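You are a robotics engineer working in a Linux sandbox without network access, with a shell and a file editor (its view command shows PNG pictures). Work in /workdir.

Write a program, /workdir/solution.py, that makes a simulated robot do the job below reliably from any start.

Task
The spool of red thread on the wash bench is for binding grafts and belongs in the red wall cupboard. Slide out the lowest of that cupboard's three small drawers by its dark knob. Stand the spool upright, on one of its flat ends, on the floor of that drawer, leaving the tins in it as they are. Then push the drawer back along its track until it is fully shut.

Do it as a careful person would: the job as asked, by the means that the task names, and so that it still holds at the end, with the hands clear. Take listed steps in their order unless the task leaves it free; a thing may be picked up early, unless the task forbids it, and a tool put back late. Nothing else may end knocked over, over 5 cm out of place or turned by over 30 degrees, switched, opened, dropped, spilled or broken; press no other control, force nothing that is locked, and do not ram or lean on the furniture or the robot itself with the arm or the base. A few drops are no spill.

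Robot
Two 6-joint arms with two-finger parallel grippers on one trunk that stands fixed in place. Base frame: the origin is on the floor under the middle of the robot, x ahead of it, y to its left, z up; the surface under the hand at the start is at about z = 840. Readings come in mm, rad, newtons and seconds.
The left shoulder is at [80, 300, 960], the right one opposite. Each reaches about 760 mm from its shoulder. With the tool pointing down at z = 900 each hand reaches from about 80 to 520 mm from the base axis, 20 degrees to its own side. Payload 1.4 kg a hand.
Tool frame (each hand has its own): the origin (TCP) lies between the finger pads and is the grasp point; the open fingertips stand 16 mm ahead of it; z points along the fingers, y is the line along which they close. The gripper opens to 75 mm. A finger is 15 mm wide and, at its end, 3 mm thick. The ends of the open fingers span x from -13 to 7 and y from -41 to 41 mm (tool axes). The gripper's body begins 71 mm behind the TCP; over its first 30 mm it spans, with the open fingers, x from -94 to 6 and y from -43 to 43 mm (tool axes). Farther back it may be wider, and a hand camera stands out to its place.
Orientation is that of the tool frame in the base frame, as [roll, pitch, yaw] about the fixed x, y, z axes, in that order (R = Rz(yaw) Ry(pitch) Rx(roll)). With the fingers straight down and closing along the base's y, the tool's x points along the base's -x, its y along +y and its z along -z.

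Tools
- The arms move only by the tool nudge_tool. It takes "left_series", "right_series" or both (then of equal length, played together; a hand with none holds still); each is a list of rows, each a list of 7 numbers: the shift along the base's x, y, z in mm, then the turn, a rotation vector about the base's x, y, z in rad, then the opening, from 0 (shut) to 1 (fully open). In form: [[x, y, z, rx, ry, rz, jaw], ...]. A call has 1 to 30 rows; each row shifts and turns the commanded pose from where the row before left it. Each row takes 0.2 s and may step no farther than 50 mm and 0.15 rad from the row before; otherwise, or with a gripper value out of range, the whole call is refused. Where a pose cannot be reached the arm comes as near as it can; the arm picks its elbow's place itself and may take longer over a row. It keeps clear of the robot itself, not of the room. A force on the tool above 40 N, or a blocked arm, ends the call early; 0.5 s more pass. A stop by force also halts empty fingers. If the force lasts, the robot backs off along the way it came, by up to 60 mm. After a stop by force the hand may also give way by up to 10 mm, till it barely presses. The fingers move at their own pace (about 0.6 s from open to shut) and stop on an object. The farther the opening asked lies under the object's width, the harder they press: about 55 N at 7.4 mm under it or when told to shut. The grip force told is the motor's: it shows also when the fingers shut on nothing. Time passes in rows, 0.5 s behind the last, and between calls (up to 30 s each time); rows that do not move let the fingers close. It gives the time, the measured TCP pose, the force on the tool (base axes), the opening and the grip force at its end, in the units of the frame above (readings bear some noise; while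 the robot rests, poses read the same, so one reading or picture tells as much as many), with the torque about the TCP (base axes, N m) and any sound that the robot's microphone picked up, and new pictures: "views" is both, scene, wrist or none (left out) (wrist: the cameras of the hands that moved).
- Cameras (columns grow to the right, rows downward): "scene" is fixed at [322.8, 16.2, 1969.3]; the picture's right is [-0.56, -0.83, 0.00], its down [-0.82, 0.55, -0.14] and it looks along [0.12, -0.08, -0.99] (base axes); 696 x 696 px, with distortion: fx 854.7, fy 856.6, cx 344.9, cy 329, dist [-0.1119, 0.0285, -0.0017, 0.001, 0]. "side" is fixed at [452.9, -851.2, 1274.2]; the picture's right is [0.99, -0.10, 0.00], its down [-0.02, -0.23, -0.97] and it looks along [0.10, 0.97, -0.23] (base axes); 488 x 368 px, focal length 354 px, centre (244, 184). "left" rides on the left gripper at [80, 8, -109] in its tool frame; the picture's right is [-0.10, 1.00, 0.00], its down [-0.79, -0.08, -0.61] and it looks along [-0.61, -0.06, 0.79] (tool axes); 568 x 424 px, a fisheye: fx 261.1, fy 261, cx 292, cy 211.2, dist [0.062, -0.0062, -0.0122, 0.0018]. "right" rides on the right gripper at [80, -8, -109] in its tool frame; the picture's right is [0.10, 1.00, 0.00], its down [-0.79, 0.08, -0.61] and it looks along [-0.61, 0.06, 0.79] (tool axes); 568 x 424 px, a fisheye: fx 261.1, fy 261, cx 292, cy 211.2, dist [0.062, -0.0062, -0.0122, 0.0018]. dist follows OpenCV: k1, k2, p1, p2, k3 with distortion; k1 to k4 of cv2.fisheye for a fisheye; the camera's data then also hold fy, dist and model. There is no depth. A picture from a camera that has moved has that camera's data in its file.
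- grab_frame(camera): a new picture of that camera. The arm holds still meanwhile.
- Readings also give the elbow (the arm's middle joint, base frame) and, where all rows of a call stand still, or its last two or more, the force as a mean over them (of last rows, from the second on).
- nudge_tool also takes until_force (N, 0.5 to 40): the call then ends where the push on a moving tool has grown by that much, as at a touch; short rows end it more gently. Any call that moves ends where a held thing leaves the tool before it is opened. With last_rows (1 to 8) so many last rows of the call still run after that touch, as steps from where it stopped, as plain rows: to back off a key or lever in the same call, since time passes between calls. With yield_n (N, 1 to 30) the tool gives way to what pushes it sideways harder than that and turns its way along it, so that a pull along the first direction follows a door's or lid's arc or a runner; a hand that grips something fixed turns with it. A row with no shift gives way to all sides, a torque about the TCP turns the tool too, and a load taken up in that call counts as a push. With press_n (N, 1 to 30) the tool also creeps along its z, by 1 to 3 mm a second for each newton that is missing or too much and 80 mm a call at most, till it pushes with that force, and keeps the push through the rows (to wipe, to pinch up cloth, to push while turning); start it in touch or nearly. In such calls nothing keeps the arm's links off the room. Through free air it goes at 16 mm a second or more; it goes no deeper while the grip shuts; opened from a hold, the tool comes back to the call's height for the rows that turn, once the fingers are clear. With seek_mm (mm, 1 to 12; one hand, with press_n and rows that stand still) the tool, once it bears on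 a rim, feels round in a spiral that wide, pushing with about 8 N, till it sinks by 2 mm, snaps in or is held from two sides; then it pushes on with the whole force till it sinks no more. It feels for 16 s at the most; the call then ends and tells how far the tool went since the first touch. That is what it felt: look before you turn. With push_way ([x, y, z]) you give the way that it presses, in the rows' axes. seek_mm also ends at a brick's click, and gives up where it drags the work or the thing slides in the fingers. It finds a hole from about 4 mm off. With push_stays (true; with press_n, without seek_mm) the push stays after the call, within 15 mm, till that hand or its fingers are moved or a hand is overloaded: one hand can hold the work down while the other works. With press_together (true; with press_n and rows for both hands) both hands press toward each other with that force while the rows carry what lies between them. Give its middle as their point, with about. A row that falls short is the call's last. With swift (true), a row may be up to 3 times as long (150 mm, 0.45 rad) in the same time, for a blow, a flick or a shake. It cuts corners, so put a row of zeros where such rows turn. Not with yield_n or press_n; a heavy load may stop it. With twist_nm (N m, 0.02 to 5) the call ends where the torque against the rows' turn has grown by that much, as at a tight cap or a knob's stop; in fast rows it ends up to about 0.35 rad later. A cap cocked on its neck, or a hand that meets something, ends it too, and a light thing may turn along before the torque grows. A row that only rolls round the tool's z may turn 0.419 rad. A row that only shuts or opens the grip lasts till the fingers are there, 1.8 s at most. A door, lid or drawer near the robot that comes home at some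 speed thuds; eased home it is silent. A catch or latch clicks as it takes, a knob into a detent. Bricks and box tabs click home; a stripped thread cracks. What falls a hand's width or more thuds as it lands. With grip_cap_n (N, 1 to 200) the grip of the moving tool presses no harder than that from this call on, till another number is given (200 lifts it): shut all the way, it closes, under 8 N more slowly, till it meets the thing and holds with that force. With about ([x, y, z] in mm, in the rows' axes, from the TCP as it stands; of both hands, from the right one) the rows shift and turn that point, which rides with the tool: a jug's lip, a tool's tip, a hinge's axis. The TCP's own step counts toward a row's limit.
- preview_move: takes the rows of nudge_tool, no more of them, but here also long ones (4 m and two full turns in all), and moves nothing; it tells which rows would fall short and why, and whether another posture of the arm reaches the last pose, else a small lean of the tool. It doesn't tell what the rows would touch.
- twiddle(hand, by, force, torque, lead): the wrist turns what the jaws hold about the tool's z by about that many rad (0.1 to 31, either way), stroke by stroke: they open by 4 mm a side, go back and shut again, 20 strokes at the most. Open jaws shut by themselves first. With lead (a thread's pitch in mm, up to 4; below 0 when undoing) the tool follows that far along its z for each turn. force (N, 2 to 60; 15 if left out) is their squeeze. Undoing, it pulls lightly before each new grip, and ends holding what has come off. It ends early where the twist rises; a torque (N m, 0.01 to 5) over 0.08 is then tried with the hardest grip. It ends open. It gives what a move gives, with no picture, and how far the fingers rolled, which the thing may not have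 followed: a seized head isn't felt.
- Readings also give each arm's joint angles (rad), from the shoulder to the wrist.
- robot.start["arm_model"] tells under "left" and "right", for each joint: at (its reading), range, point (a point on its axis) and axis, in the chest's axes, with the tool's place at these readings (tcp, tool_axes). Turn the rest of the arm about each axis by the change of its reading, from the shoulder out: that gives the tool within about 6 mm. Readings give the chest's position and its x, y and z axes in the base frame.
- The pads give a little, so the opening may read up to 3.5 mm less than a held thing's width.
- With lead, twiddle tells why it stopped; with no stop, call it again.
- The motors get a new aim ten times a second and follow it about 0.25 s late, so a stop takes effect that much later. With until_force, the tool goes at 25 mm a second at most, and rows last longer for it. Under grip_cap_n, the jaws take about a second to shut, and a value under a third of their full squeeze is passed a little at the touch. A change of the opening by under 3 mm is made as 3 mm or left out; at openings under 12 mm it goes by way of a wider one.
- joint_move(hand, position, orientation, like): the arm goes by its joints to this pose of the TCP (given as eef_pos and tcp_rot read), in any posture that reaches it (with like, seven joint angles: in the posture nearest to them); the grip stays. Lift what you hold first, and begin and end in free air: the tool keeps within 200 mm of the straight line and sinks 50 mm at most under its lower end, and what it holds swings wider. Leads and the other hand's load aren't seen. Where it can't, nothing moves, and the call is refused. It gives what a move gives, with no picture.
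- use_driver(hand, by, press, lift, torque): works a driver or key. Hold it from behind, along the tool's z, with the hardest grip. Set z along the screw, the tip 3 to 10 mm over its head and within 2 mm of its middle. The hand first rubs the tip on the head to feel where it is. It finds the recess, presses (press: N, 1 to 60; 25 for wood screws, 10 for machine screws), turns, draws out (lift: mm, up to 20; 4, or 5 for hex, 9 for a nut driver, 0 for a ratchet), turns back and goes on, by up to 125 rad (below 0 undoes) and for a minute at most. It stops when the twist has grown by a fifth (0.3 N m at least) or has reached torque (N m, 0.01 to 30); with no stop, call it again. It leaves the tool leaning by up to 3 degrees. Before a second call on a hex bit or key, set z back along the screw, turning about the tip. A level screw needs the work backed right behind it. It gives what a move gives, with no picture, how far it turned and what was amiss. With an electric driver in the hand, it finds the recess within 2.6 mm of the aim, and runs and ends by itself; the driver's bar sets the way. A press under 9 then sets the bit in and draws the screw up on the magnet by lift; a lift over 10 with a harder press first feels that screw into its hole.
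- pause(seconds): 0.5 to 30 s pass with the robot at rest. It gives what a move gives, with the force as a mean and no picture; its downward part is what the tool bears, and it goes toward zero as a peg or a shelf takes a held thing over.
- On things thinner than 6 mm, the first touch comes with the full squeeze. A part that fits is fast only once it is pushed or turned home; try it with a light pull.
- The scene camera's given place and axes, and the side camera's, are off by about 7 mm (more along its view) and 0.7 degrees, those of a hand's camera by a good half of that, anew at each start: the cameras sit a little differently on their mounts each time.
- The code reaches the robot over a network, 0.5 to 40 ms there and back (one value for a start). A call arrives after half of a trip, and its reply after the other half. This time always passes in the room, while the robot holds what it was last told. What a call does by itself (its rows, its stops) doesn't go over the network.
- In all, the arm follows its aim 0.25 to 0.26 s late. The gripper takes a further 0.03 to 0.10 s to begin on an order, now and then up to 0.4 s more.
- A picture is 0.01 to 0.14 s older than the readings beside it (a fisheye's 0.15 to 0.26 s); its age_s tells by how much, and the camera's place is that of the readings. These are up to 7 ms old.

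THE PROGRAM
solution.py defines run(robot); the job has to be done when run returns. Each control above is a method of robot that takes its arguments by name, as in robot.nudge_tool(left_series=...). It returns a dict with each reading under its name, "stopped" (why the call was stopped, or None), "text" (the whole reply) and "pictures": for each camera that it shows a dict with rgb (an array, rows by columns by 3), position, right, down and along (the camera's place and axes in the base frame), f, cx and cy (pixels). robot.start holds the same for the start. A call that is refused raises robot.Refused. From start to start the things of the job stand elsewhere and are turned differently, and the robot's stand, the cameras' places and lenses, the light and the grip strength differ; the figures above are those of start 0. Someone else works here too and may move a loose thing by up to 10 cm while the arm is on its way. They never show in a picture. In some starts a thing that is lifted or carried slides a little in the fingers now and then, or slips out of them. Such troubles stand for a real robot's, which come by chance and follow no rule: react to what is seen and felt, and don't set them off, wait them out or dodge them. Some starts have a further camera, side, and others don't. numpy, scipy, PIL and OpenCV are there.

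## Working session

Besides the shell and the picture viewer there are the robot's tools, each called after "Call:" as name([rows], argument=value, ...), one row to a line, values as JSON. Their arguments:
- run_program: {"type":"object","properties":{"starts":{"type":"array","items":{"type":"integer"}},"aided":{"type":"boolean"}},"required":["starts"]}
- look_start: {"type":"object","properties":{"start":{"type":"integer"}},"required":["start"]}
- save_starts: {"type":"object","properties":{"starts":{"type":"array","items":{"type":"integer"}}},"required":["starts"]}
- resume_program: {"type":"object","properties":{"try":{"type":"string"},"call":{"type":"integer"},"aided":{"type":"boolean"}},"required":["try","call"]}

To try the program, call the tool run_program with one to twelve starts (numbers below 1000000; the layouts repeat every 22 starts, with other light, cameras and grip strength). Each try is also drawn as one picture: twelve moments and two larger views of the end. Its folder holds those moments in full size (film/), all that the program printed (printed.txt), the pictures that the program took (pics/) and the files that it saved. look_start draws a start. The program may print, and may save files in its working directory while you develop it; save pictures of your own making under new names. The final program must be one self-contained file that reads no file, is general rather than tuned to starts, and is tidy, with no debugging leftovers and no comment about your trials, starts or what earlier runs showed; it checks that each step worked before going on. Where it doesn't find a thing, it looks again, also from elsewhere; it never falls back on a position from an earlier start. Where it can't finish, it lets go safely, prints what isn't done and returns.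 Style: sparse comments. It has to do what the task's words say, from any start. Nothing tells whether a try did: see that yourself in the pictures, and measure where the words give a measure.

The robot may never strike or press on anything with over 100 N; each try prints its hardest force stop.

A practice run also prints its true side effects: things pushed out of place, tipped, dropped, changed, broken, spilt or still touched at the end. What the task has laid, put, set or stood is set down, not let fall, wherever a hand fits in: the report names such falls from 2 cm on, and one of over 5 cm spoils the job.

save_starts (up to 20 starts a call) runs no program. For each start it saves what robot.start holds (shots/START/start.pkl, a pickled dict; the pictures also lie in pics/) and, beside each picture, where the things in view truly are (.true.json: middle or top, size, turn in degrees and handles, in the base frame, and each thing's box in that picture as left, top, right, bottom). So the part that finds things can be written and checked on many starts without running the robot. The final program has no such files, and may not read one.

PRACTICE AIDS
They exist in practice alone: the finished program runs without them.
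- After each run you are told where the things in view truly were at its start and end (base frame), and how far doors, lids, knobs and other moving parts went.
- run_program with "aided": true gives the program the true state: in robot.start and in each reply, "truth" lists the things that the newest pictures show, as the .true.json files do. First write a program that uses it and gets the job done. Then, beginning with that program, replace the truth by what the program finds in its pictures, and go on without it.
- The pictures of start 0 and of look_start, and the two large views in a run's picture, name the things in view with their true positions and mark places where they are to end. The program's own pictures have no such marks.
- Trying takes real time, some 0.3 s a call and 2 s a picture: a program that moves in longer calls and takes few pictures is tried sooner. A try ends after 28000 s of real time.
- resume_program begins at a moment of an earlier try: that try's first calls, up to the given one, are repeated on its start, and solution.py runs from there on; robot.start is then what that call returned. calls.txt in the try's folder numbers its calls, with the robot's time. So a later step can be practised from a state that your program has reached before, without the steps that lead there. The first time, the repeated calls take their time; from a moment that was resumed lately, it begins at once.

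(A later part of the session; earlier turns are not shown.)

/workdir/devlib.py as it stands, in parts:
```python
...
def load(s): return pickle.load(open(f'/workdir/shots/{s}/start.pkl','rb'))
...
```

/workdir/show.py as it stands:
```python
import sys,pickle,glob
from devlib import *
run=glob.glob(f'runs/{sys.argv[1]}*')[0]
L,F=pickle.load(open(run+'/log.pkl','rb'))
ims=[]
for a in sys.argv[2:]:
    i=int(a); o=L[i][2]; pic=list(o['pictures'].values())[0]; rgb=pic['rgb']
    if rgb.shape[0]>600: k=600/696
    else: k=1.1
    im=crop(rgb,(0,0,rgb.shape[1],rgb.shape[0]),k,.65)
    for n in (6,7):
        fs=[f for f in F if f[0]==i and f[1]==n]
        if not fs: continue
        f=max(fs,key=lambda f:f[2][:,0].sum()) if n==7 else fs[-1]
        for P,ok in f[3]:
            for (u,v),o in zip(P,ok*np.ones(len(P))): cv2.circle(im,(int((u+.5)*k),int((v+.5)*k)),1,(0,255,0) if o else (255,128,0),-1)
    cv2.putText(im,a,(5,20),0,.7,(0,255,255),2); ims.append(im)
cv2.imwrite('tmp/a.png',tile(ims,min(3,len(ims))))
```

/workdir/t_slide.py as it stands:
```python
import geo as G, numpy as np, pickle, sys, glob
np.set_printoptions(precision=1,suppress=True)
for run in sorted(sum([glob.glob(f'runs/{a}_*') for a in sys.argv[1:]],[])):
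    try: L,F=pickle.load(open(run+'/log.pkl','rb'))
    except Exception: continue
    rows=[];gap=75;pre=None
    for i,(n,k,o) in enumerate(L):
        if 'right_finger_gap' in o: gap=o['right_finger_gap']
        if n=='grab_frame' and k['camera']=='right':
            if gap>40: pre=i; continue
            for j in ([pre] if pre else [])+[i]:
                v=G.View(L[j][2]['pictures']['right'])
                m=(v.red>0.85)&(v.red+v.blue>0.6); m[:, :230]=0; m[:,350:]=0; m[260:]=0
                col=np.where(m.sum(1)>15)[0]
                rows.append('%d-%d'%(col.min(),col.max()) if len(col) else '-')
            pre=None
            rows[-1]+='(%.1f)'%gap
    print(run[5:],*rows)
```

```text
truly, at the end (base frame, mm): grafting drawer middle [692.0, 20.0, 1158.0], slid to -0.0 (shut 0.0, open 158.0); thread spool middle [724.0, -73.0, 1161.0], turned 95.0 degrees; soap tablet middle [390.0, -337.0, 849.0], turned -78.0 degrees; soap tablet middle [460.0, -337.0, 849.0], turned -54.0 degrees; soap tablet middle [390.0, -282.0, 849.0], turned -90.0 degrees; soap tablet middle [460.0, -282.0, 849.0], turned -66.0 degrees; dish cloth middle [440.0, -566.0, 841.0], its own corners [[308.0, -494.0, 841.0], [309.0, -498.0, 843.0], [569.0, -498.0, 843.0], [570.0, -497.0, 841.0]], 53% lying open; peg drawer middle [523.0, -406.0, 702.0], slid to 0.0 (shut 0.0, open 360.0); pot of basil middle [710.0, -471.0, 965.0], turned -90.0 degrees; plant tag drawer middle [692.0, 20.0, 1247.0], slid to 0.0 (shut 0.0, open 158.0); well pump switch middle [476.0, 375.0, 752.0], turned to -30.0 degrees (shut -30.0, open 30.0); priming cock middle [515.0, 482.0, 830.0], turned to -0.0 degrees (shut 0.0, open 90.0); button drawer middle [736.0, -283.0, 1276.0], slid to 0.0 (shut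 0.0, open 115.0); elastic drawer middle [736.0, -398.0, 1276.0], slid to 0.0 (shut 0.0, open 115.0); raffia drawer middle [692.0, 20.0, 1335.0], slid to 0.0 (shut 0.0, open 158.0); thimble drawer middle [736.0, -513.0, 1276.0], slid to 0.0 (shut 0.0, open 115.0)
truly, parts that move: grafting drawer slides from 0 (shut) to 158 (open) mm: 0 at the start, 0 to 158.4 on the way, -0 at the end; well pump switch turns from -30 (shut) to 30 (open) degrees: -30 at the start, -30 to -30 on the way, -30 at the end; priming cock turns from 0 (shut) to 90 (open) degrees: -0 at the start, -0 to -0 on the way, -0 at the end; peg drawer slides from 0 (shut) to 360 (open) mm: 0 at the start, 0 to 0 on the way, 0 at the end; plant tag drawer slides from 0 (shut) to 158 (open) mm: 0 at the start, 0 to 0 on the way, 0 at the end; raffia drawer slides from 0 (shut) to 158 (open) mm: 0 at the start, 0 to 0 on the way, 0 at the end; button drawer slides from 0 (shut) to 115 (open) mm: 0 at the start, 0 to 0 on the way, 0 at the end; elastic drawer slides from 0 (shut) to 115 (open) mm: 0 at the start, 0 to 0 on the way, 0 at the end
Done: the spool stands in the lowest drawer, and the drawer is shut.

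start 909: the program ran to its end; ended at 164 s after 104 calls; force stops 0; side effects: none; picture: runs/015_start909/film.png
truly, at the start (base frame, mm): grafting drawer middle [692.0, 20.0, 1158.0], slid to 0.0 (shut 0.0, open 158.0); thread spool middle [682.0, -296.0, 862.0], turned -5.0 degrees; soap tablet middle [390.0, -331.0, 849.0], turned -90.0 degrees; soap tablet middle [460.0, -331.0, 849.0], turned -66.0 degrees; soap tablet middle [390.0, -386.0, 849.0], turned -78.0 degrees; soap tablet middle [460.0, -386.0, 849.0], turned -54.0 degrees; well pump switch middle [476.0, 375.0, 752.0], turned to -30.0 degrees (shut -30.0, open 30.0); priming cock middle [515.0, 482.0, 830.0], turned to -0.0 degrees (shut 0.0, open 90.0); peg drawer middle [523.0, -406.0, 702.0], slid to 0.0 (shut 0.0, open 360.0); dish cloth middle [440.0, -566.0, 841.0], its own corners [[308.0, -494.0, 841.0], [309.0, -498.0, 843.0], [569.0, -498.0, 843.0], [570.0, -497.0, 841.0]], 53% lying open; pot of basil middle [710.0, -471.0, 965.0], turned -90.0 degrees
truly, at the end (base frame, mm): grafting drawer middle [692.0, 20.0, 1158.0], slid to -0.0 (shut 0.0, open 158.0); thread spool middle [707.0, -82.0, 1161.0], turned -3.0 degrees; soap tablet middle [390.0, -331.0, 849.0], turned -90.0 degrees; soap tablet middle [390.0, -386.0, 849.0], turned -78.0 degrees; soap tablet middle [460.0, -331.0, 849.0], turned -66.0 degrees; soap tablet middle [460.0, -386.0, 849.0], turned -54.0 degrees; dish cloth middle [440.0, -566.0, 841.0], its own corners [[308.0, -494.0, 841.0], [309.0, -498.0, 843.0], [569.0, -498.0, 843.0], [570.0, -497.0, 841.0]], 53% lying open; peg drawer middle [523.0, -406.0, 702.0], slid to 0.0 (shut 0.0, open 360.0); pot of basil middle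 [710.0, -471.0, 965.0], turned -90.0 degrees; plant tag drawer middle [692.0, 20.0, 1247.0], slid to 0.0 (shut 0.0, open 158.0); well pump switch middle [476.0, 375.0, 752.0], turned to -30.0 degrees (shut -30.0, open 30.0); priming cock middle [515.0, 482.0, 830.0], turned to -0.0 degrees (shut 0.0, open 90.0); button drawer middle [736.0, -283.0, 1276.0], slid to 0.0 (shut 0.0, open 115.0); elastic drawer middle [736.0, -398.0, 1276.0], slid to 0.0 (shut 0.0, open 115.0); raffia drawer middle [692.0, 20.0, 1335.0], slid to 0.0 (shut 0.0, open 158.0)
truly, parts that move: grafting drawer slides from 0 (shut) to 158 (open) mm: 0 at the start, 0 to 158.4 on the way, -0 at the end; well pump switch turns from -30 (shut) to 30 (open) degrees: -30 at the start, -30 to -30 on the way, -30 at the end; priming cock turns from 0 (shut) to 90 (open) degrees: -0 at the start, -0 to -0 on the way, -0 at the end; peg drawer slides from 0 (shut) to 360 (open) mm: 0 at the start, 0 to 0 on the way, 0 at the end; plant tag drawer slides from 0 (shut) to 158 (open) mm: 0 at the start, 0 to 0 on the way, 0 at the end; raffia drawer slides from 0 (shut) to 158 (open) mm: 0 at the start, 0 to 0 on the way, 0 at the end; button drawer slides from 0 (shut) to 115 (open) mm: 0 at the start, 0 to 0 on the way, 0 at the end; elastic drawer slides from 0 (shut) to 115 (open) mm: 0 at the start, 0 to 0 on the way, 0 at the end
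Done: the spool stands in the lowest drawer, and the drawer is shut.
```

```bash
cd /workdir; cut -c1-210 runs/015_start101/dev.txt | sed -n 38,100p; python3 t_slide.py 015
```

```text
51   #26 l 5 p [399.6, -30.5, 1140.6] F [1.6, -2.7, 1.0] gap 56.0  []
51 step -> False miss [ 4.  -3.5  0.1] [ 0.1 -0.3 -0.3]
52   #27 l 2 p [396.5, -27.2, 1138.9] F [2.2, -2.8, 0.8] gap 56.0  []
52 step -> True miss [ 0.9 -0.2 -1.6] [ 0.2  0.2 -0. ]
52   #28 grab_frame {'camera': 'left'} [([779.0, -279.0, 862.0], 0)] [158.4]
52 best_fit -> ([-1.7 -1.5  0.2 -0.   0.   0.   1.4], [[43. 43.] [27. 28.] [ 0.  0.]]) turn [-0.7  1.2  0.1]
52 register -> True left bias [-8.9  0.9 14.7] twist [-4.3 -2.  -0. ] mount [-0.5  0.9  1.3] out 159.4 origin [ 599.7  -25.8 1157.1]
55   #29 l 13 p [402.0, 197.7, 1079.2] F [1.6, -1.6, 0.5] gap 56.0  []
55   #30 grab_frame {'camera': 'scene'} [([779.0, -279.0, 862.0], 0)] [158.4]
55 best_fit -> ([ 9.9 -3.7 -6.7  0.  -0.   0.  -1. ], [[71.  72. ] [27.  42. ] [19.6 20. ]]) turn [ 0.2 -0.1  0.3]
55 choose_lane -> None -92.5
56   #31 r 2 p [399.0, -330.2, 1028.4] F [0.8, -0.1, 0.1] gap 75.0  []
56   #32 grab_frame {'camera': 'right'} [([779.0, -279.0, 862.0], 0)] [158.4]
60   #33 r 12 p [589.6, -312.8, 968.4] F [-7.1, 0.0, -2.9] gap 75.0  []
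60   #34 grab_frame {'camera': 'right'} [([779.0, -279.0, 862.0], 0)] [158.4]
60 fit_spool -> ([ 780.1 -277.9  872.7], [-0.  0.  1.], 1.00) lean [-2.5  0.2]
60 spot_spool -> [ 775.7 -277.6  862.1] right bias [ 0.   0.  -2.5] twist [0.2 2.5 0. ] mount [-5.   3.6 -1.2]
60 plan_descent ->  t58.5 [-59. -92. 111.] r51 s7 [-50. -92.  81.] r41 s8 [-41. -92.  51.] r25 s8 [-35. -92.  21.] r12 s8
60 plan_grip -> (R(h-12 t60 r10), [[ -3.7  -0.5  21.4] [ -8.9   0.7  51.4] [-36.3 -23.5  76.4]]) 
64   #35 r 12 p [736.9, -303.4, 945.1] F [-7.7, -0.6, 0.0] gap 75.0  []
64   #36 grab_frame {'camera': 'right'} [([779.0, -279.0, 862.0], 0)] [158.4]
64 fit_spool -> ([ 777.5 -279.1  865.4], [0. 0. 1.], 1.00) lean [0.2 0.7]
64 fit_spool -> ([ 776.9 -279.2  860.8], [-0.  0.  1.], 0.47) lean [-0.2  1.1]
64 spot_spool -> [ 777.8 -278.2  862.1] right bias [ 0.  -0.  -6.2] twist [0.9 2.3 0. ] mount [-4.9  3.6 -1.2]
64 plan_descent ->  t59.5 [-60. -92. 111.] r50 s7 [-50. -92.  81.] r41 s8 [-41. -92.  51.] r25 s8 [-35. -92.  21.] r11 s8
64 plan_grip -> (R(h-8 t60 r10), [[ -3.6  -0.7  21.4] [ -9.1   0.1  51.4] [-36.9 -26.   76.4]]) 
66   #37 r 7 p [768.7, -281.5, 927.9] F [-9.9, -1.5, -0.6] gap 75.0  []
66 step -> False miss [ 0.  -3.4  8.2] [ 0.2 -0.9 -0.8]
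67   #38 r 2 p [769.4, -278.3, 923.3] F [-9.3, -1.2, 0.5] gap 75.0  []
67 step -> False miss [ 0.7 -0.2  3.6] [-0.1 -0.3 -0.2]
68   #39 r 2 p [769.6, -278.3, 923.1] F [-0.1, 0.2, 2.0] gap 75.0  []
68 step -> False miss [ 0.9 -0.2  3.4] [-0.1 -0.3 -0.2]
69   #40 r 2 p [769.0, -277.7, 922.0] F [0.7, 0.1, 1.8] gap 75.0  []
69 step -> True miss [0.3 0.4 2.3] [0.1 0.1 0.3]
69   #41 grab_frame {'camera': 'right'} [([779.0, -279.0, 862.0], 0)] [158.4]
69 fit_spool -> ([ 779.4 -278.5  862.8], [ 0. -0.  1.], 1.00) lean [ 0.1 -0.1]
69 fit_spool -> ([ 779.2 -278.5  862.9], [-0. -0.  1.], 1.00) lean [-0.2 -0.1]
69 spot_spool -> [ 779.  -278.5  862.1] right bias [ 0. -0. -7.] twist [0.8 2.5 0. ] mount [-4.9  3.6 -1.2]
70   #42 r 4 p [769.7, -277.2, 896.1] F [-16.6, -1.4, 0.5] gap 75.0  []
70 step -> False miss [-3.8  1.8 -4.9] [-0.1  1.3  0.4]
72   #43 r 2 p [773.2, -278.3, 900.8] F [-1.5, 0.7, 1.7] gap 75.0  []
72 step -> True miss [-0.3  0.7 -0.2] [0.  0.  0.3]
72   #44 grab_frame {'camera': 'right'} [([779.0, -279.0, 862.0], 0)] [158.4]
72 fit_spool -> ([ 778.9 -279.7  861.8], [ 0. -0.  1.], 1.00) lean [ 0. -0.]
72 fit_spool -> ([ 778.9 -279.7  861.8], [ 0. -0.  1.], 1.00) lean [ 0. -0.]
72 spot_spool -> [ 778.9 -279.7  862.1] right bias [ 0.  -0.  -6.7] twist [0.8 2.5 0. ] mount [-4.7  3.6 -1. ]
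73   #45 r 3 p [775.0, -279.2, 890.7] F [-5.7, 0.2, 0.7] gap 75.0  []
73 step -> True miss [-0.3  1.2  0.5] [-0.   0.   0.2]
73   #46 grab_frame {'camera': 'right'} [([779.0, -279.0, 862.0], 0)] [158.4]
73 fit_spool -> ([ 779.2 -280.7  862.2], [ 0. -0.  1.], 1.00) lean [ 0. -0.]
73 fit_spool -> ([ 779.2 -280.7  862.2], [ 0. -0.  1.], 1.00) lean [ 0. -0.]
73 spot_spool -> [ 779.2 -280.7  862.1] right bias [ 0.  -0.  -6.8] twist [0.8 2.4 0. ] mount [-4.7  3.6 -0.9]
73 close_in -> True 
75   #47 r 4 p [777.9, -278.8, 893.6] F [0.7, 0.7, 1.0] gap 30.0  []
76   #48 r 7 p [769.3, -277.9, 896.9] F [4.0, -0.3, -1.4] gap 30.0  []
76 step -> False miss [ -0.6   0.6 -23.4] [-0.   1.2  0.5]
78   #49 r 6 p [737.4, -300.2, 939.1] F [-2.3, 0.6, -0.7] gap 0.0 stopped in row 5 (right hand): the held thing left the tool; the commanded pose is now the measured one ['heard: thud, thud', 'stopped in row 5 
78 RAISED Stopped stopped in row 5 (right hand): the held thing left the tool; the commanded pose is now the measured one
79   #50 r 2 p [740.7, -301.9, 948.5] F [-11.2, -0.1, -1.4] gap 0.0  []
79 step -> False miss [-0.3  2.3  3.2] [ 0.2 -0.2 -0.1]
84   #51 r 19 p [404.1, -329.2, 1038.9] F [1.6, 0.9, 0.2] gap 0.0  []
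84   #52 grab_frame {'camera': 'scene'} [([773.0, 64.0, 15.0], 90)] [158.4]
84 best_fit -> ([ 9.9 -3.7 -6.6  0.  -0.   0.  -1. ], [[71.  72. ] [27.1 42. ] [19.6 20. ]]) turn [ 0.2 -0.1  0.3]
015_start101
015_start20 137-210 136-210(30.4) 136-209(30.4) 136-209(30.4) 136-210(30.4)
015_start202 130-202 136-208(29.6) 136-208(29.6) 136-208(29.6) 136-208(29.2)
015_start21 118-195 118-195(29.5) 118-196(29.5) 118-196(29.5) 118-196(29.5)
015_start303
015_start404 134-213 139-218(29.6) 139-219(29.6) 139-218(29.6) 139-219(29.6)
015_start505 135-206 128-207(29.7) 128-207(29.7) 128-207(29.7) 128-207(29.7)
015_start606 124-206 123-206(29.2) 124-206(29.2) 124-206(29.2) 123-206(29.2)
015_start707 121-196 118-194(29.5) 119-195(29.4) 119-195(29.4) 119-195(29.4)
015_start8 122-194 120-194(30.8) 121-194(30.8) 121-195(30.4) 121-195(30.4)
015_start808 130-205 129-205(30.6) 129-206(30.6) 129-206(30.6) 129-206(30.6)
015_start909 147-216 142-213(29.8) 142-213(29.8) 141-212(29.8) 142-213(29.8)
```

```bash
cd /workdir && python3 - <<'E'
import pickle
L,F=pickle.load(open('runs/015_start101/log.pkl','rb'))
for i in range(45,53):
    n,k,o=L[i]
    print(i,n,o.get('time_s'),o.get('right_eef_pos'),o.get('right_tcp_rot'),o.get('right_finger_gap'),o.get('right_grip_force'),[(t['centre'],t['tilt']) for t in o.get('truth',[]) if t['name']=='thread spool'], o.get('right_joint angles'))
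print([l for l in L[49][2]['text'].split('\n') if not l.startswith(('left','right_','chest','truth'))])
import numpy as np
np.set_printoptions(precision=2,suppress=True)
print(np.array(L[48][1]['right_series']))
E
python3 show.py 015_start101 44 46; ls runs/015_start101/film
```

```text
45 nudge_tool 72.7 [775.0, -279.2, 890.7] [2.836, 1.066, 2.655] 75.0 0.1 [([779.0, -279.0, 862.0], 0)] [0.054, 1.255, 0.0, 0.562, 0.241, 1.744, 0.255]
46 grab_frame None None None None None [([779.0, -279.0, 862.0], 0)] None
47 nudge_tool 74.6 [777.9, -278.8, 893.6] [2.817, 1.079, 2.641] 30.0 60.3 [([780.0, -275.0, 863.0], 5)] [0.054, 1.258, 0.0, 0.555, 0.229, 1.74, 0.255]
48 nudge_tool 76.5 [769.3, -277.9, 896.9] [2.857, 1.047, 2.677] 30.0 59.3 [([770.0, -276.0, 865.0], 5)] [0.056, 1.23, 0.0, 0.571, 0.279, 1.742, 0.255]
49 nudge_tool 78.3 [737.4, -300.2, 939.1] [2.838, 1.049, 2.651] 0.0 46.3 [([767.0, 61.0, 21.0], 93)] [0.019, 0.956, 0.0, 0.937, 0.178, 1.716, 0.248]
50 nudge_tool 79.2 [740.7, -301.9, 948.5] [2.826, 1.068, 2.641] 0.0 45.3 [([773.0, 64.0, 15.0], 90)] [0.017, 0.955, 0.0, 0.915, 0.18, 1.714, 0.243]
51 nudge_tool 83.6 [404.1, -329.2, 1038.9] [-3.126, 0.719, -3.138] 0.0 45.9 [([773.0, 64.0, 15.0], 90)] [-0.101, -0.19, 0.0, 1.885, 0.73, 1.517, -0.079]
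52 grab_frame None None None None None [([773.0, 64.0, 15.0], 90)] None
['time_s: 78.3', "right joints allow a turn about the tool's z of: [1.745, -2.269]", 'heard: thud, thud', 'stopped in row 5 (right hand): the held thing left the tool; the commanded pose is now the measured one']
[[-0.41  0.14  2.24  0.    0.    0.    0.  ]
 [-1.03  0.36  5.59  0.    0.    0.    0.  ]
 [-1.34  0.47  7.27  0.    0.    0.    0.  ]
 [-1.34  0.47  7.27  0.    0.    0.    0.  ]
 [-1.03  0.36  5.59  0.    0.    0.    0.  ]
 [-0.41  0.14  2.24  0.    0.    0.    0.  ]
 [ 0.    0.    0.    0.    0.    0.    0.  ]]
00_0s.png
01_17s.png
02_37s.png
03_55s.png
04_69s.png
05_84s.png
06_97s.png
07_110s.png
08_123s.png
09_146s.png
10_162s.png
11_175s.png
```

```bash
cd /workdir && sed -n 44,52p runs/015_start101/calls.txt | cut -c1-120; cat > solution.py <<'E'
import numpy as np
def run(robot):
    def sp(o): return [(t['centre'],t['tilt']) for t in o.get('truth',[]) if t['name']=='thread spool']
    robot.grab_frame(camera="right")
    for k in range(20):
        o=robot.nudge_tool(right_series=[[-0.8,0.3,4,0,0,0,0]])
        print(k,o['time_s'],o['right_eef_pos'],o['right_finger_gap'],sp(o),o['stopped'] and o['stopped'][:60])
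        if k in (8,12): robot.grab_frame(camera="right")
        if o['stopped']: break
E
```

```text
44 71.5 s grab_frame
45 72.7 s nudge_tool
46 72.7 s grab_frame
47 74.6 s nudge_tool
48 76.5 s nudge_tool
49 78.3 s nudge_tool
50 79.2 s nudge_tool
51 83.6 s nudge_tool
52 83.6 s grab_frame
```

View /workdir/tmp/a.png

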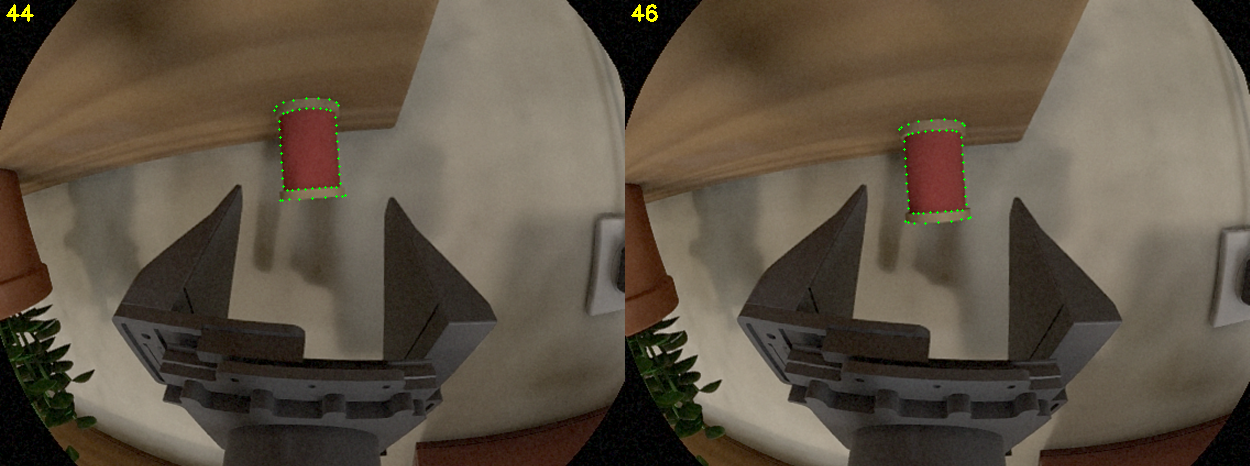

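Call:
resume_program(try="015_start101", call=47, aided=true)

```text
start 101: the program ran to its end; ended at 83 s after 13 calls; force stops 0; side effects: none; picture: runs/016_start101/film.png
truly, at the start (base frame, mm): grafting drawer middle [692.0, -30.0, 1158.0], slid to 0.0 (shut 0.0, open 158.0); thread spool middle [779.0, -279.0, 862.0], turned -111.0 degrees; soap tablet middle [545.0, -300.0, 849.0], turned -90.0 degrees; well pump switch middle [476.0, 325.0, 752.0], turned to -30.0 degrees (shut -30.0, open 30.0); soap tablet middle [545.0, -355.0, 849.0], turned -78.0 degrees; priming cock middle [515.0, 432.0, 830.0], turned to -0.0 degrees (shut 0.0, open 90.0); soap tablet middle [615.0, -300.0, 849.0], turned -66.0 degrees; soap tablet middle [615.0, -355.0, 849.0], turned -54.0 degrees; peg drawer middle [523.0, -456.0, 702.0], slid to 0.0 (shut 0.0, open 360.0); dish cloth middle [440.0, -616.0, 841.0], its own corners [[308.0, -544.0, 841.0], [309.0, -548.0, 843.0], [569.0, -548.0, 843.0], [570.0, -547.0, 841.0]], 53% lying open; pot of basil middle [710.0, -521.0, 965.0], turned -90.0 degrees; hand pump lever middle [170.0, 636.0, 993.0], turned to -0.0 degrees (shut 0.0, open 35.0); suction valve middle [335.0, 600.0, 580.0], turned to 90.0 degrees (shut 0.0, open 90.0)
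truly, at the end (base frame, mm): grafting drawer middle [533.0, -30.0, 1158.0], slid to 158.4 (shut 0.0, open 158.0); thread spool middle [766.0, -271.0, 862.0], turned -138.0 degrees; grafting drawer top [572.0, -30.0, 1139.0], turned -90.0 degrees; soap tablet middle [615.0, -300.0, 849.0], turned -66.0 degrees; soap tablet middle [615.0, -355.0, 849.0], turned -54.0 degrees; grafting wax tin middle [523.0, 88.0, 1150.0], turned -96.0 degrees; soap tablet middle [545.0, -300.0, 849.0], turned -90.0 degrees; soap tablet middle [545.0, -355.0, 849.0], turned -78.0 degrees; pot of basil middle [710.0, -521.0, 965.0], turned -90.0 degrees; grafting wax tin middle [524.0, -29.0, 1150.0], turned -96.0 degrees; well pump plug middle [838.0, -20.0, 950.0], turned -90.0 degrees; peg drawer middle [523.0, -456.0, 702.0], slid to 0.0 (shut 0.0, open 360.0); button drawer middle [736.0, -333.0, 1276.0], slid to 0.0 (shut 0.0, open 115.0); priming cock middle [515.0, 432.0, 830.0], turned to -0.0 degrees (shut 0.0, open 90.0); well pump switch middle [476.0, 325.0, 752.0], turned to -30.0 degrees (shut -30.0, open 30.0); well pump cord middle [762.0, 42.0, 695.0]
truly, parts that move: grafting drawer slides from 0 (shut) to 158 (open) mm: 0 at the start, 0 to 158.4 on the way, 158.4 at the end; well pump switch turns from -30 (shut) to 30 (open) degrees: -30 at the start, -30 to -30 on the way, -30 at the end; priming cock turns from 0 (shut) to 90 (open) degrees: -0 at the start, -0 to -0 on the way, -0 at the end; peg drawer slides from 0 (shut) to 360 (open) mm: 0 at the start, 0 to 0 on the way, 0 at the end; hand pump lever turns from 0 (shut) to 35 (open) degrees: -0 at the start, -0 to -0 on the way, -0 at the end; suction valve turns from 0 (shut) to 90 (open) degrees: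 90 at the start, 90 to 90 on the way, 90 at the end; plant tag drawer slides from 0 (shut) to 158 (open) mm: 0 at the start, 0 to 0 on the way, 0 at the end; button drawer slides from 0 (shut) to 115 (open) mm: 0 at the start, 0 to 0 on the way, 0 at the end
0 75.3 [778.3, -279.0, 894.0] 30.0 [([780.0, -275.0, 863.0], 5)] None
1 76.1 [778.0, -278.8, 894.2] 30.0 [([780.0, -275.0, 863.0], 5)] None
2 76.8 [777.3, -278.8, 894.2] 30.0 [([779.0, -276.0, 863.0], 5)] None
3 77.5 [776.9, -279.3, 894.9] 30.0 [([779.0, -276.0, 863.0], 5)] None
4 78.2 [774.6, -278.3, 894.8] 30.0 [([776.0, -276.0, 863.0], 5)] None
5 79.1 [771.8, -278.6, 895.8] 30.0 [([773.0, -276.0, 864.0], 5)] None
6 79.9 [769.7, -277.7, 895.0] 30.0 [([771.0, -276.0, 863.0], 5)] None
7 80.6 [768.3, -277.1, 898.4] 30.0 [([770.0, -276.0, 866.0], 5)] None
8 81.3 [767.2, -276.8, 900.8] 29.9 [([768.0, -276.0, 868.0], 5)] None
9 82.0 [766.5, -277.0, 905.0] 29.9 [([767.0, -276.0, 874.0], 5)] None
10 83.4 [766.6, -277.8, 914.3] 0.0 [([766.0, -271.0, 862.0], 0)] stopped in row 1 (right hand): the held thing left the tool;
```

```bash
cd /workdir && cat > solution.py <<'E'
import numpy as np
def run(robot):
    def sp(o): return [(t['centre'],t['tilt']) for t in o.get('truth',[]) if t['name']=='thread spool']
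    t=np.linspace(0,1,12); s=np.diff(t*t*(3-2*t))*58
    o=robot.nudge_tool(right_series=[[-0.18*d,0.06*d,d,0,0,0,0] for d in s]+[[0]*7])
    print(o['time_s'],o['right_eef_pos'],o['right_finger_gap'],sp(o),o['stopped'] and o['stopped'][:60])
    print(sp(robot.grab_frame(camera="right")))
    print(sp(robot.pause(seconds=2)))
E
```

```text
(no output)
```

Call:
resume_program(try="015_start101", call=47, aided=true)

```text
start 101: the program ran to its end; ended at 80 s after 3 calls; force stops 0; side effects: thread spool is still touched; picture: runs/017_start101/film.png
truly, at the start (base frame, mm): grafting drawer middle [692.0, -30.0, 1158.0], slid to 0.0 (shut 0.0, open 158.0); thread spool middle [779.0, -279.0, 862.0], turned -111.0 degrees; soap tablet middle [545.0, -300.0, 849.0], turned -90.0 degrees; well pump switch middle [476.0, 325.0, 752.0], turned to -30.0 degrees (shut -30.0, open 30.0); soap tablet middle [545.0, -355.0, 849.0], turned -78.0 degrees; priming cock middle [515.0, 432.0, 830.0], turned to -0.0 degrees (shut 0.0, open 90.0); soap tablet middle [615.0, -300.0, 849.0], turned -66.0 degrees; soap tablet middle [615.0, -355.0, 849.0], turned -54.0 degrees; peg drawer middle [523.0, -456.0, 702.0], slid to 0.0 (shut 0.0, open 360.0); dish cloth middle [440.0, -616.0, 841.0], its own corners [[308.0, -544.0, 841.0], [309.0, -548.0, 843.0], [569.0, -548.0, 843.0], [570.0, -547.0, 841.0]], 53% lying open; pot of basil middle [710.0, -521.0, 965.0], turned -90.0 degrees; hand pump lever middle [170.0, 636.0, 993.0], turned to -0.0 degrees (shut 0.0, open 35.0); suction valve middle [335.0, 600.0, 580.0], turned to 90.0 degrees (shut 0.0, open 90.0)
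truly, at the end (base frame, mm): grafting drawer middle [533.0, -30.0, 1158.0], slid to 158.4 (shut 0.0, open 158.0); thread spool middle [766.0, -276.0, 893.0], turned -118.0 degrees; grafting drawer top [572.0, -30.0, 1139.0], turned -90.0 degrees; soap tablet middle [615.0, -300.0, 849.0], turned -66.0 degrees; grafting wax tin middle [523.0, 88.0, 1150.0], turned -96.0 degrees; soap tablet middle [615.0, -355.0, 849.0], turned -54.0 degrees; soap tablet middle [545.0, -300.0, 849.0], turned -90.0 degrees; soap tablet middle [545.0, -355.0, 849.0], turned -78.0 degrees; pot of basil middle [710.0, -521.0, 965.0], turned -90.0 degrees; well pump plug middle [838.0, -20.0, 950.0], turned -90.0 degrees; grafting wax tin middle [524.0, -29.0, 1150.0], turned -96.0 degrees; button drawer middle [736.0, -333.0, 1276.0], slid to 0.0 (shut 0.0, open 115.0); peg drawer middle [523.0, -456.0, 702.0], slid to 0.0 (shut 0.0, open 360.0); priming cock middle [515.0, 432.0, 830.0], turned to -0.0 degrees (shut 0.0, open 90.0); well pump switch middle [476.0, 325.0, 752.0], turned to -30.0 degrees (shut -30.0, open 30.0); well pump cord middle [762.0, 42.0, 695.0]
truly, parts that move: grafting drawer slides from 0 (shut) to 158 (open) mm: 0 at the start, 0 to 158.4 on the way, 158.4 at the end; well pump switch turns from -30 (shut) to 30 (open) degrees: -30 at the start, -30 to -30 on the way, -30 at the end; priming cock turns from 0 (shut) to 90 (open) degrees: -0 at the start, -0 to -0 on the way, -0 at the end; peg drawer slides from 0 (shut) to 360 (open) mm: 0 at the start, 0 to 0 on the way, 0 at the end; hand pump lever turns from 0 (shut) to 35 (open) degrees: -0 at the start, -0 to -0 on the way, -0 at the end; suction valve turns from 0 (shut) to 90 (open) degrees: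 90 at the start, 90 to 90 on the way, 90 at the end; button drawer slides from 0 (shut) to 115 (open) mm: 0 at the start, 0 to 0 on the way, 0 at the end
77.5 [764.6, -277.3, 924.3] 30.0 [([766.0, -276.0, 892.0], 5)] None
[([766.0, -276.0, 892.0], 5)]
[([766.0, -276.0, 893.0], 5)]
```

```bash
cd /workdir && cat > solution.py <<'E'
import numpy as np
def run(robot):
    def sp(o): return [(t['centre'],t['tilt']) for t in o.get('truth',[]) if t['name']=='thread spool']
    def go(v,n):
        t=np.linspace(0,1,n+1); s=np.diff(t*t*(3-2*t))
        o=robot.nudge_tool(right_series=[[*(np.array(v)*d),0,0,0,0] for d in s]+[[0]*7])
        print(o['time_s'],o['right_eef_pos'],o['right_finger_gap'],sp(o),o['stopped'] and o['stopped'][:60], 'thud' in o['text'])
        return o['stopped']
    go([-10,3,58],11)
    robot.grab_frame(camera="right")
    for v,n in (([-28,-26,15],5),([-40,0,10],5),([-40,0,10],5),([-60,0,30],6),([-80,0,30],8),([0,0,60],8)):
        if go(v,n): break
    print(sp(robot.grab_frame(camera="right")))
E
```

```text
(no output)
```

Call:
resume_program(try="015_start101", call=47, aided=true)

```text
start 101: the program ran to its end; ended at 89 s after 9 calls; force stops 0; side effects: thread spool is still touched; picture: runs/018_start101/film.png
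truly, at the start (base frame, mm): grafting drawer middle [692.0, -30.0, 1158.0], slid to 0.0 (shut 0.0, open 158.0); thread spool middle [779.0, -279.0, 862.0], turned -111.0 degrees; soap tablet middle [545.0, -300.0, 849.0], turned -90.0 degrees; well pump switch middle [476.0, 325.0, 752.0], turned to -30.0 degrees (shut -30.0, open 30.0); soap tablet middle [545.0, -355.0, 849.0], turned -78.0 degrees; priming cock middle [515.0, 432.0, 830.0], turned to -0.0 degrees (shut 0.0, open 90.0); soap tablet middle [615.0, -300.0, 849.0], turned -66.0 degrees; soap tablet middle [615.0, -355.0, 849.0], turned -54.0 degrees; peg drawer middle [523.0, -456.0, 702.0], slid to 0.0 (shut 0.0, open 360.0); dish cloth middle [440.0, -616.0, 841.0], its own corners [[308.0, -544.0, 841.0], [309.0, -548.0, 843.0], [569.0, -548.0, 843.0], [570.0, -547.0, 841.0]], 53% lying open; pot of basil middle [710.0, -521.0, 965.0], turned -90.0 degrees; hand pump lever middle [170.0, 636.0, 993.0], turned to -0.0 degrees (shut 0.0, open 35.0); suction valve middle [335.0, 600.0, 580.0], turned to 90.0 degrees (shut 0.0, open 90.0)
truly, at the end (base frame, mm): grafting drawer middle [533.0, -30.0, 1158.0], slid to 158.4 (shut 0.0, open 158.0); thread spool middle [521.0, -300.0, 1060.0], turned -120.0 degrees; grafting drawer top [572.0, -30.0, 1139.0], turned -90.0 degrees; grafting wax tin middle [523.0, 88.0, 1150.0], turned -96.0 degrees; soap tablet middle [545.0, -300.0, 849.0], turned -90.0 degrees; soap tablet middle [545.0, -355.0, 849.0], turned -78.0 degrees; soap tablet middle [615.0, -300.0, 849.0], turned -66.0 degrees; soap tablet middle [615.0, -355.0, 849.0], turned -54.0 degrees; grafting wax tin middle [524.0, -29.0, 1150.0], turned -96.0 degrees; button drawer middle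 [736.0, -333.0, 1276.0], slid to 0.0 (shut 0.0, open 115.0); elastic drawer middle [736.0, -448.0, 1276.0], slid to 0.0 (shut 0.0, open 115.0); pot of basil middle [710.0, -521.0, 965.0], turned -90.0 degrees; plant tag drawer middle [692.0, -30.0, 1247.0], slid to 0.0 (shut 0.0, open 158.0); priming cock middle [515.0, 432.0, 830.0], turned to -0.0 degrees (shut 0.0, open 90.0); well pump switch middle [476.0, 325.0, 752.0], turned to -30.0 degrees (shut -30.0, open 30.0); thimble drawer middle [736.0, -562.0, 1276.0], slid to 0.0 (shut 0.0, open 115.0)
truly, parts that move: grafting drawer slides from 0 (shut) to 158 (open) mm: 0 at the start, 0 to 158.4 on the way, 158.4 at the end; well pump switch turns from -30 (shut) to 30 (open) degrees: -30 at the start, -30 to -30 on the way, -30 at the end; priming cock turns from 0 (shut) to 90 (open) degrees: -0 at the start, -0 to -0 on the way, -0 at the end; peg drawer slides from 0 (shut) to 360 (open) mm: 0 at the start, 0 to 0 on the way, 0 at the end; hand pump lever turns from 0 (shut) to 35 (open) degrees: -0 at the start, -0 to -0 on the way, -0 at the end; suction valve turns from 0 (shut) to 90 (open) degrees: 90 at the start, 90 to 90 on the way, 90 at the end; button drawer slides from 0 (shut) to 115 (open) mm: 0 at the start, 0 to 0 on the way, 0 at the end; elastic drawer slides from 0 (shut) to 115 (open) mm: 0 at the start, 0 to 0 on the way, 0 at the end
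77.5 [765.2, -277.7, 923.7] 30.0 [([766.0, -276.0, 891.0], 5)] None False
79.3 [737.1, -300.4, 941.4] 30.0 [([739.0, -296.0, 910.0], 5)] None False
81.0 [698.1, -301.0, 955.4] 29.9 [([700.0, -297.0, 925.0], 5)] None False
82.7 [658.6, -301.2, 966.7] 29.9 [([660.0, -298.0, 937.0], 5)] None False
84.6 [599.6, -301.4, 999.8] 29.4 [([601.0, -298.0, 970.0], 7)] None False
86.9 [521.9, -302.5, 1033.9] 29.4 [([524.0, -300.0, 1005.0], 7)] None False
89.2 [519.5, -302.4, 1089.6] 29.4 [([521.0, -300.0, 1060.0], 7)] None False
[([521.0, -300.0, 1060.0], 7)]
```

```bash
cd /workdir && cat > solution.py <<'E'
import numpy as np
from scipy.spatial.transform import Rotation
def run(robot):
    def sp(o): return [(t['centre'],t['tilt']) for t in o.get('truth',[]) if t['name']=='thread spool']
    R=Rotation.from_euler('xyz',[2.836, 1.066, 2.655]).as_matrix()
    w=-np.radians(10)*R[:,2]/2
    o=robot.nudge_tool(right_series=[[0,0,0,*w,1]]*2+[[0,0,0,0,0,0,1]]*2)
    o=robot.nudge_tool(right_series=[[0]*7]*4)
    print(o['right_tcp_rot'],o['right_finger_gap'],sp(o))
    robot.grab_frame(camera="right")
    for k in range(17):
        o=robot.nudge_tool(right_series=[[-0.8,0.3,4,0,0,0,0]])
        if k>5: print(k,o['time_s'],o['right_eef_pos'][2],o['right_finger_gap'],sp(o),o['stopped'] and o['stopped'][:60])
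        if o['stopped']: break
E
```

```text
(no output)
```

Call:
resume_program(try="015_start101", call=46, aided=true)

```text
start 101: the program ran to its end; ended at 88 s after 20 calls; force stops 0; side effects: thread spool is still touched; picture: runs/019_start101/film.png
truly, at the start (base frame, mm): grafting drawer middle [692.0, -30.0, 1158.0], slid to 0.0 (shut 0.0, open 158.0); thread spool middle [779.0, -279.0, 862.0], turned -111.0 degrees; soap tablet middle [545.0, -300.0, 849.0], turned -90.0 degrees; well pump switch middle [476.0, 325.0, 752.0], turned to -30.0 degrees (shut -30.0, open 30.0); soap tablet middle [545.0, -355.0, 849.0], turned -78.0 degrees; priming cock middle [515.0, 432.0, 830.0], turned to -0.0 degrees (shut 0.0, open 90.0); soap tablet middle [615.0, -300.0, 849.0], turned -66.0 degrees; soap tablet middle [615.0, -355.0, 849.0], turned -54.0 degrees; peg drawer middle [523.0, -456.0, 702.0], slid to 0.0 (shut 0.0, open 360.0); dish cloth middle [440.0, -616.0, 841.0], its own corners [[308.0, -544.0, 841.0], [309.0, -548.0, 843.0], [569.0, -548.0, 843.0], [570.0, -547.0, 841.0]], 53% lying open; pot of basil middle [710.0, -521.0, 965.0], turned -90.0 degrees; hand pump lever middle [170.0, 636.0, 993.0], turned to -0.0 degrees (shut 0.0, open 35.0); suction valve middle [335.0, 600.0, 580.0], turned to 90.0 degrees (shut 0.0, open 90.0)
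truly, at the end (base frame, mm): grafting drawer middle [533.0, -30.0, 1158.0], slid to 158.4 (shut 0.0, open 158.0); thread spool middle [763.0, -275.0, 911.0], turned -113.0 degrees; grafting drawer top [572.0, -30.0, 1139.0], turned -90.0 degrees; soap tablet middle [614.0, -304.0, 849.0], turned -68.0 degrees; grafting wax tin middle [523.0, 88.0, 1150.0], turned -96.0 degrees; soap tablet middle [615.0, -355.0, 849.0], turned -54.0 degrees; soap tablet middle [545.0, -300.0, 849.0], turned -90.0 degrees; soap tablet middle [545.0, -355.0, 849.0], turned -78.0 degrees; pot of basil middle [710.0, -521.0, 965.0], turned -90.0 degrees; well pump plug middle [838.0, -20.0, 950.0], turned -90.0 degrees; grafting wax tin middle [524.0, -29.0, 1150.0], turned -96.0 degrees; button drawer middle [736.0, -333.0, 1276.0], slid to 0.0 (shut 0.0, open 115.0); peg drawer middle [523.0, -456.0, 702.0], slid to 0.0 (shut 0.0, open 360.0); priming cock middle [515.0, 432.0, 830.0], turned to -0.0 degrees (shut 0.0, open 90.0); well pump switch middle [476.0, 325.0, 752.0], turned to -30.0 degrees (shut -30.0, open 30.0); well pump cord middle [762.0, 42.0, 695.0]
truly, parts that move: grafting drawer slides from 0 (shut) to 158 (open) mm: 0 at the start, 0 to 158.4 on the way, 158.4 at the end; well pump switch turns from -30 (shut) to 30 (open) degrees: -30 at the start, -30 to -30 on the way, -30 at the end; priming cock turns from 0 (shut) to 90 (open) degrees: -0 at the start, -0 to -0 on the way, -0 at the end; peg drawer slides from 0 (shut) to 360 (open) mm: 0 at the start, 0 to 0 on the way, 0 at the end; hand pump lever turns from 0 (shut) to 35 (open) degrees: -0 at the start, -0 to -0 on the way, -0 at the end; suction valve turns from 0 (shut) to 90 (open) degrees: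 90 at the start, 90 to 90 on the way, 90 at the end; plant tag drawer slides from 0 (shut) to 158 (open) mm: 0 at the start, 0 to 0 on the way, 0 at the end; button drawer slides from 0 (shut) to 115 (open) mm: 0 at the start, 0 to 0 on the way, 0 at the end
[-3.133, 1.094, 3.014] 29.8 [([779.0, -280.0, 865.0], 0)]
6 80.8 896.8 29.8 [([772.0, -280.0, 872.0], 2)] None
7 81.6 898.8 29.8 [([770.0, -280.0, 874.0], 2)] None
8 82.4 905.9 30.4 [([770.0, -279.0, 882.0], 2)] None
9 83.1 909.2 29.8 [([769.0, -279.0, 884.0], 2)] None
10 83.8 911.8 29.8 [([768.0, -279.0, 887.0], 2)] None
11 84.5 913.2 29.8 [([767.0, -278.0, 888.0], 2)] None
12 85.2 923.6 29.8 [([767.0, -278.0, 898.0], 2)] None
13 86.0 926.0 29.8 [([766.0, -276.0, 901.0], 2)] None
14 86.8 934.1 29.8 [([765.0, -275.0, 908.0], 2)] None
15 87.5 932.8 29.8 [([764.0, -275.0, 907.0], 2)] None
16 88.2 936.5 29.8 [([763.0, -275.0, 911.0], 2)] None
```

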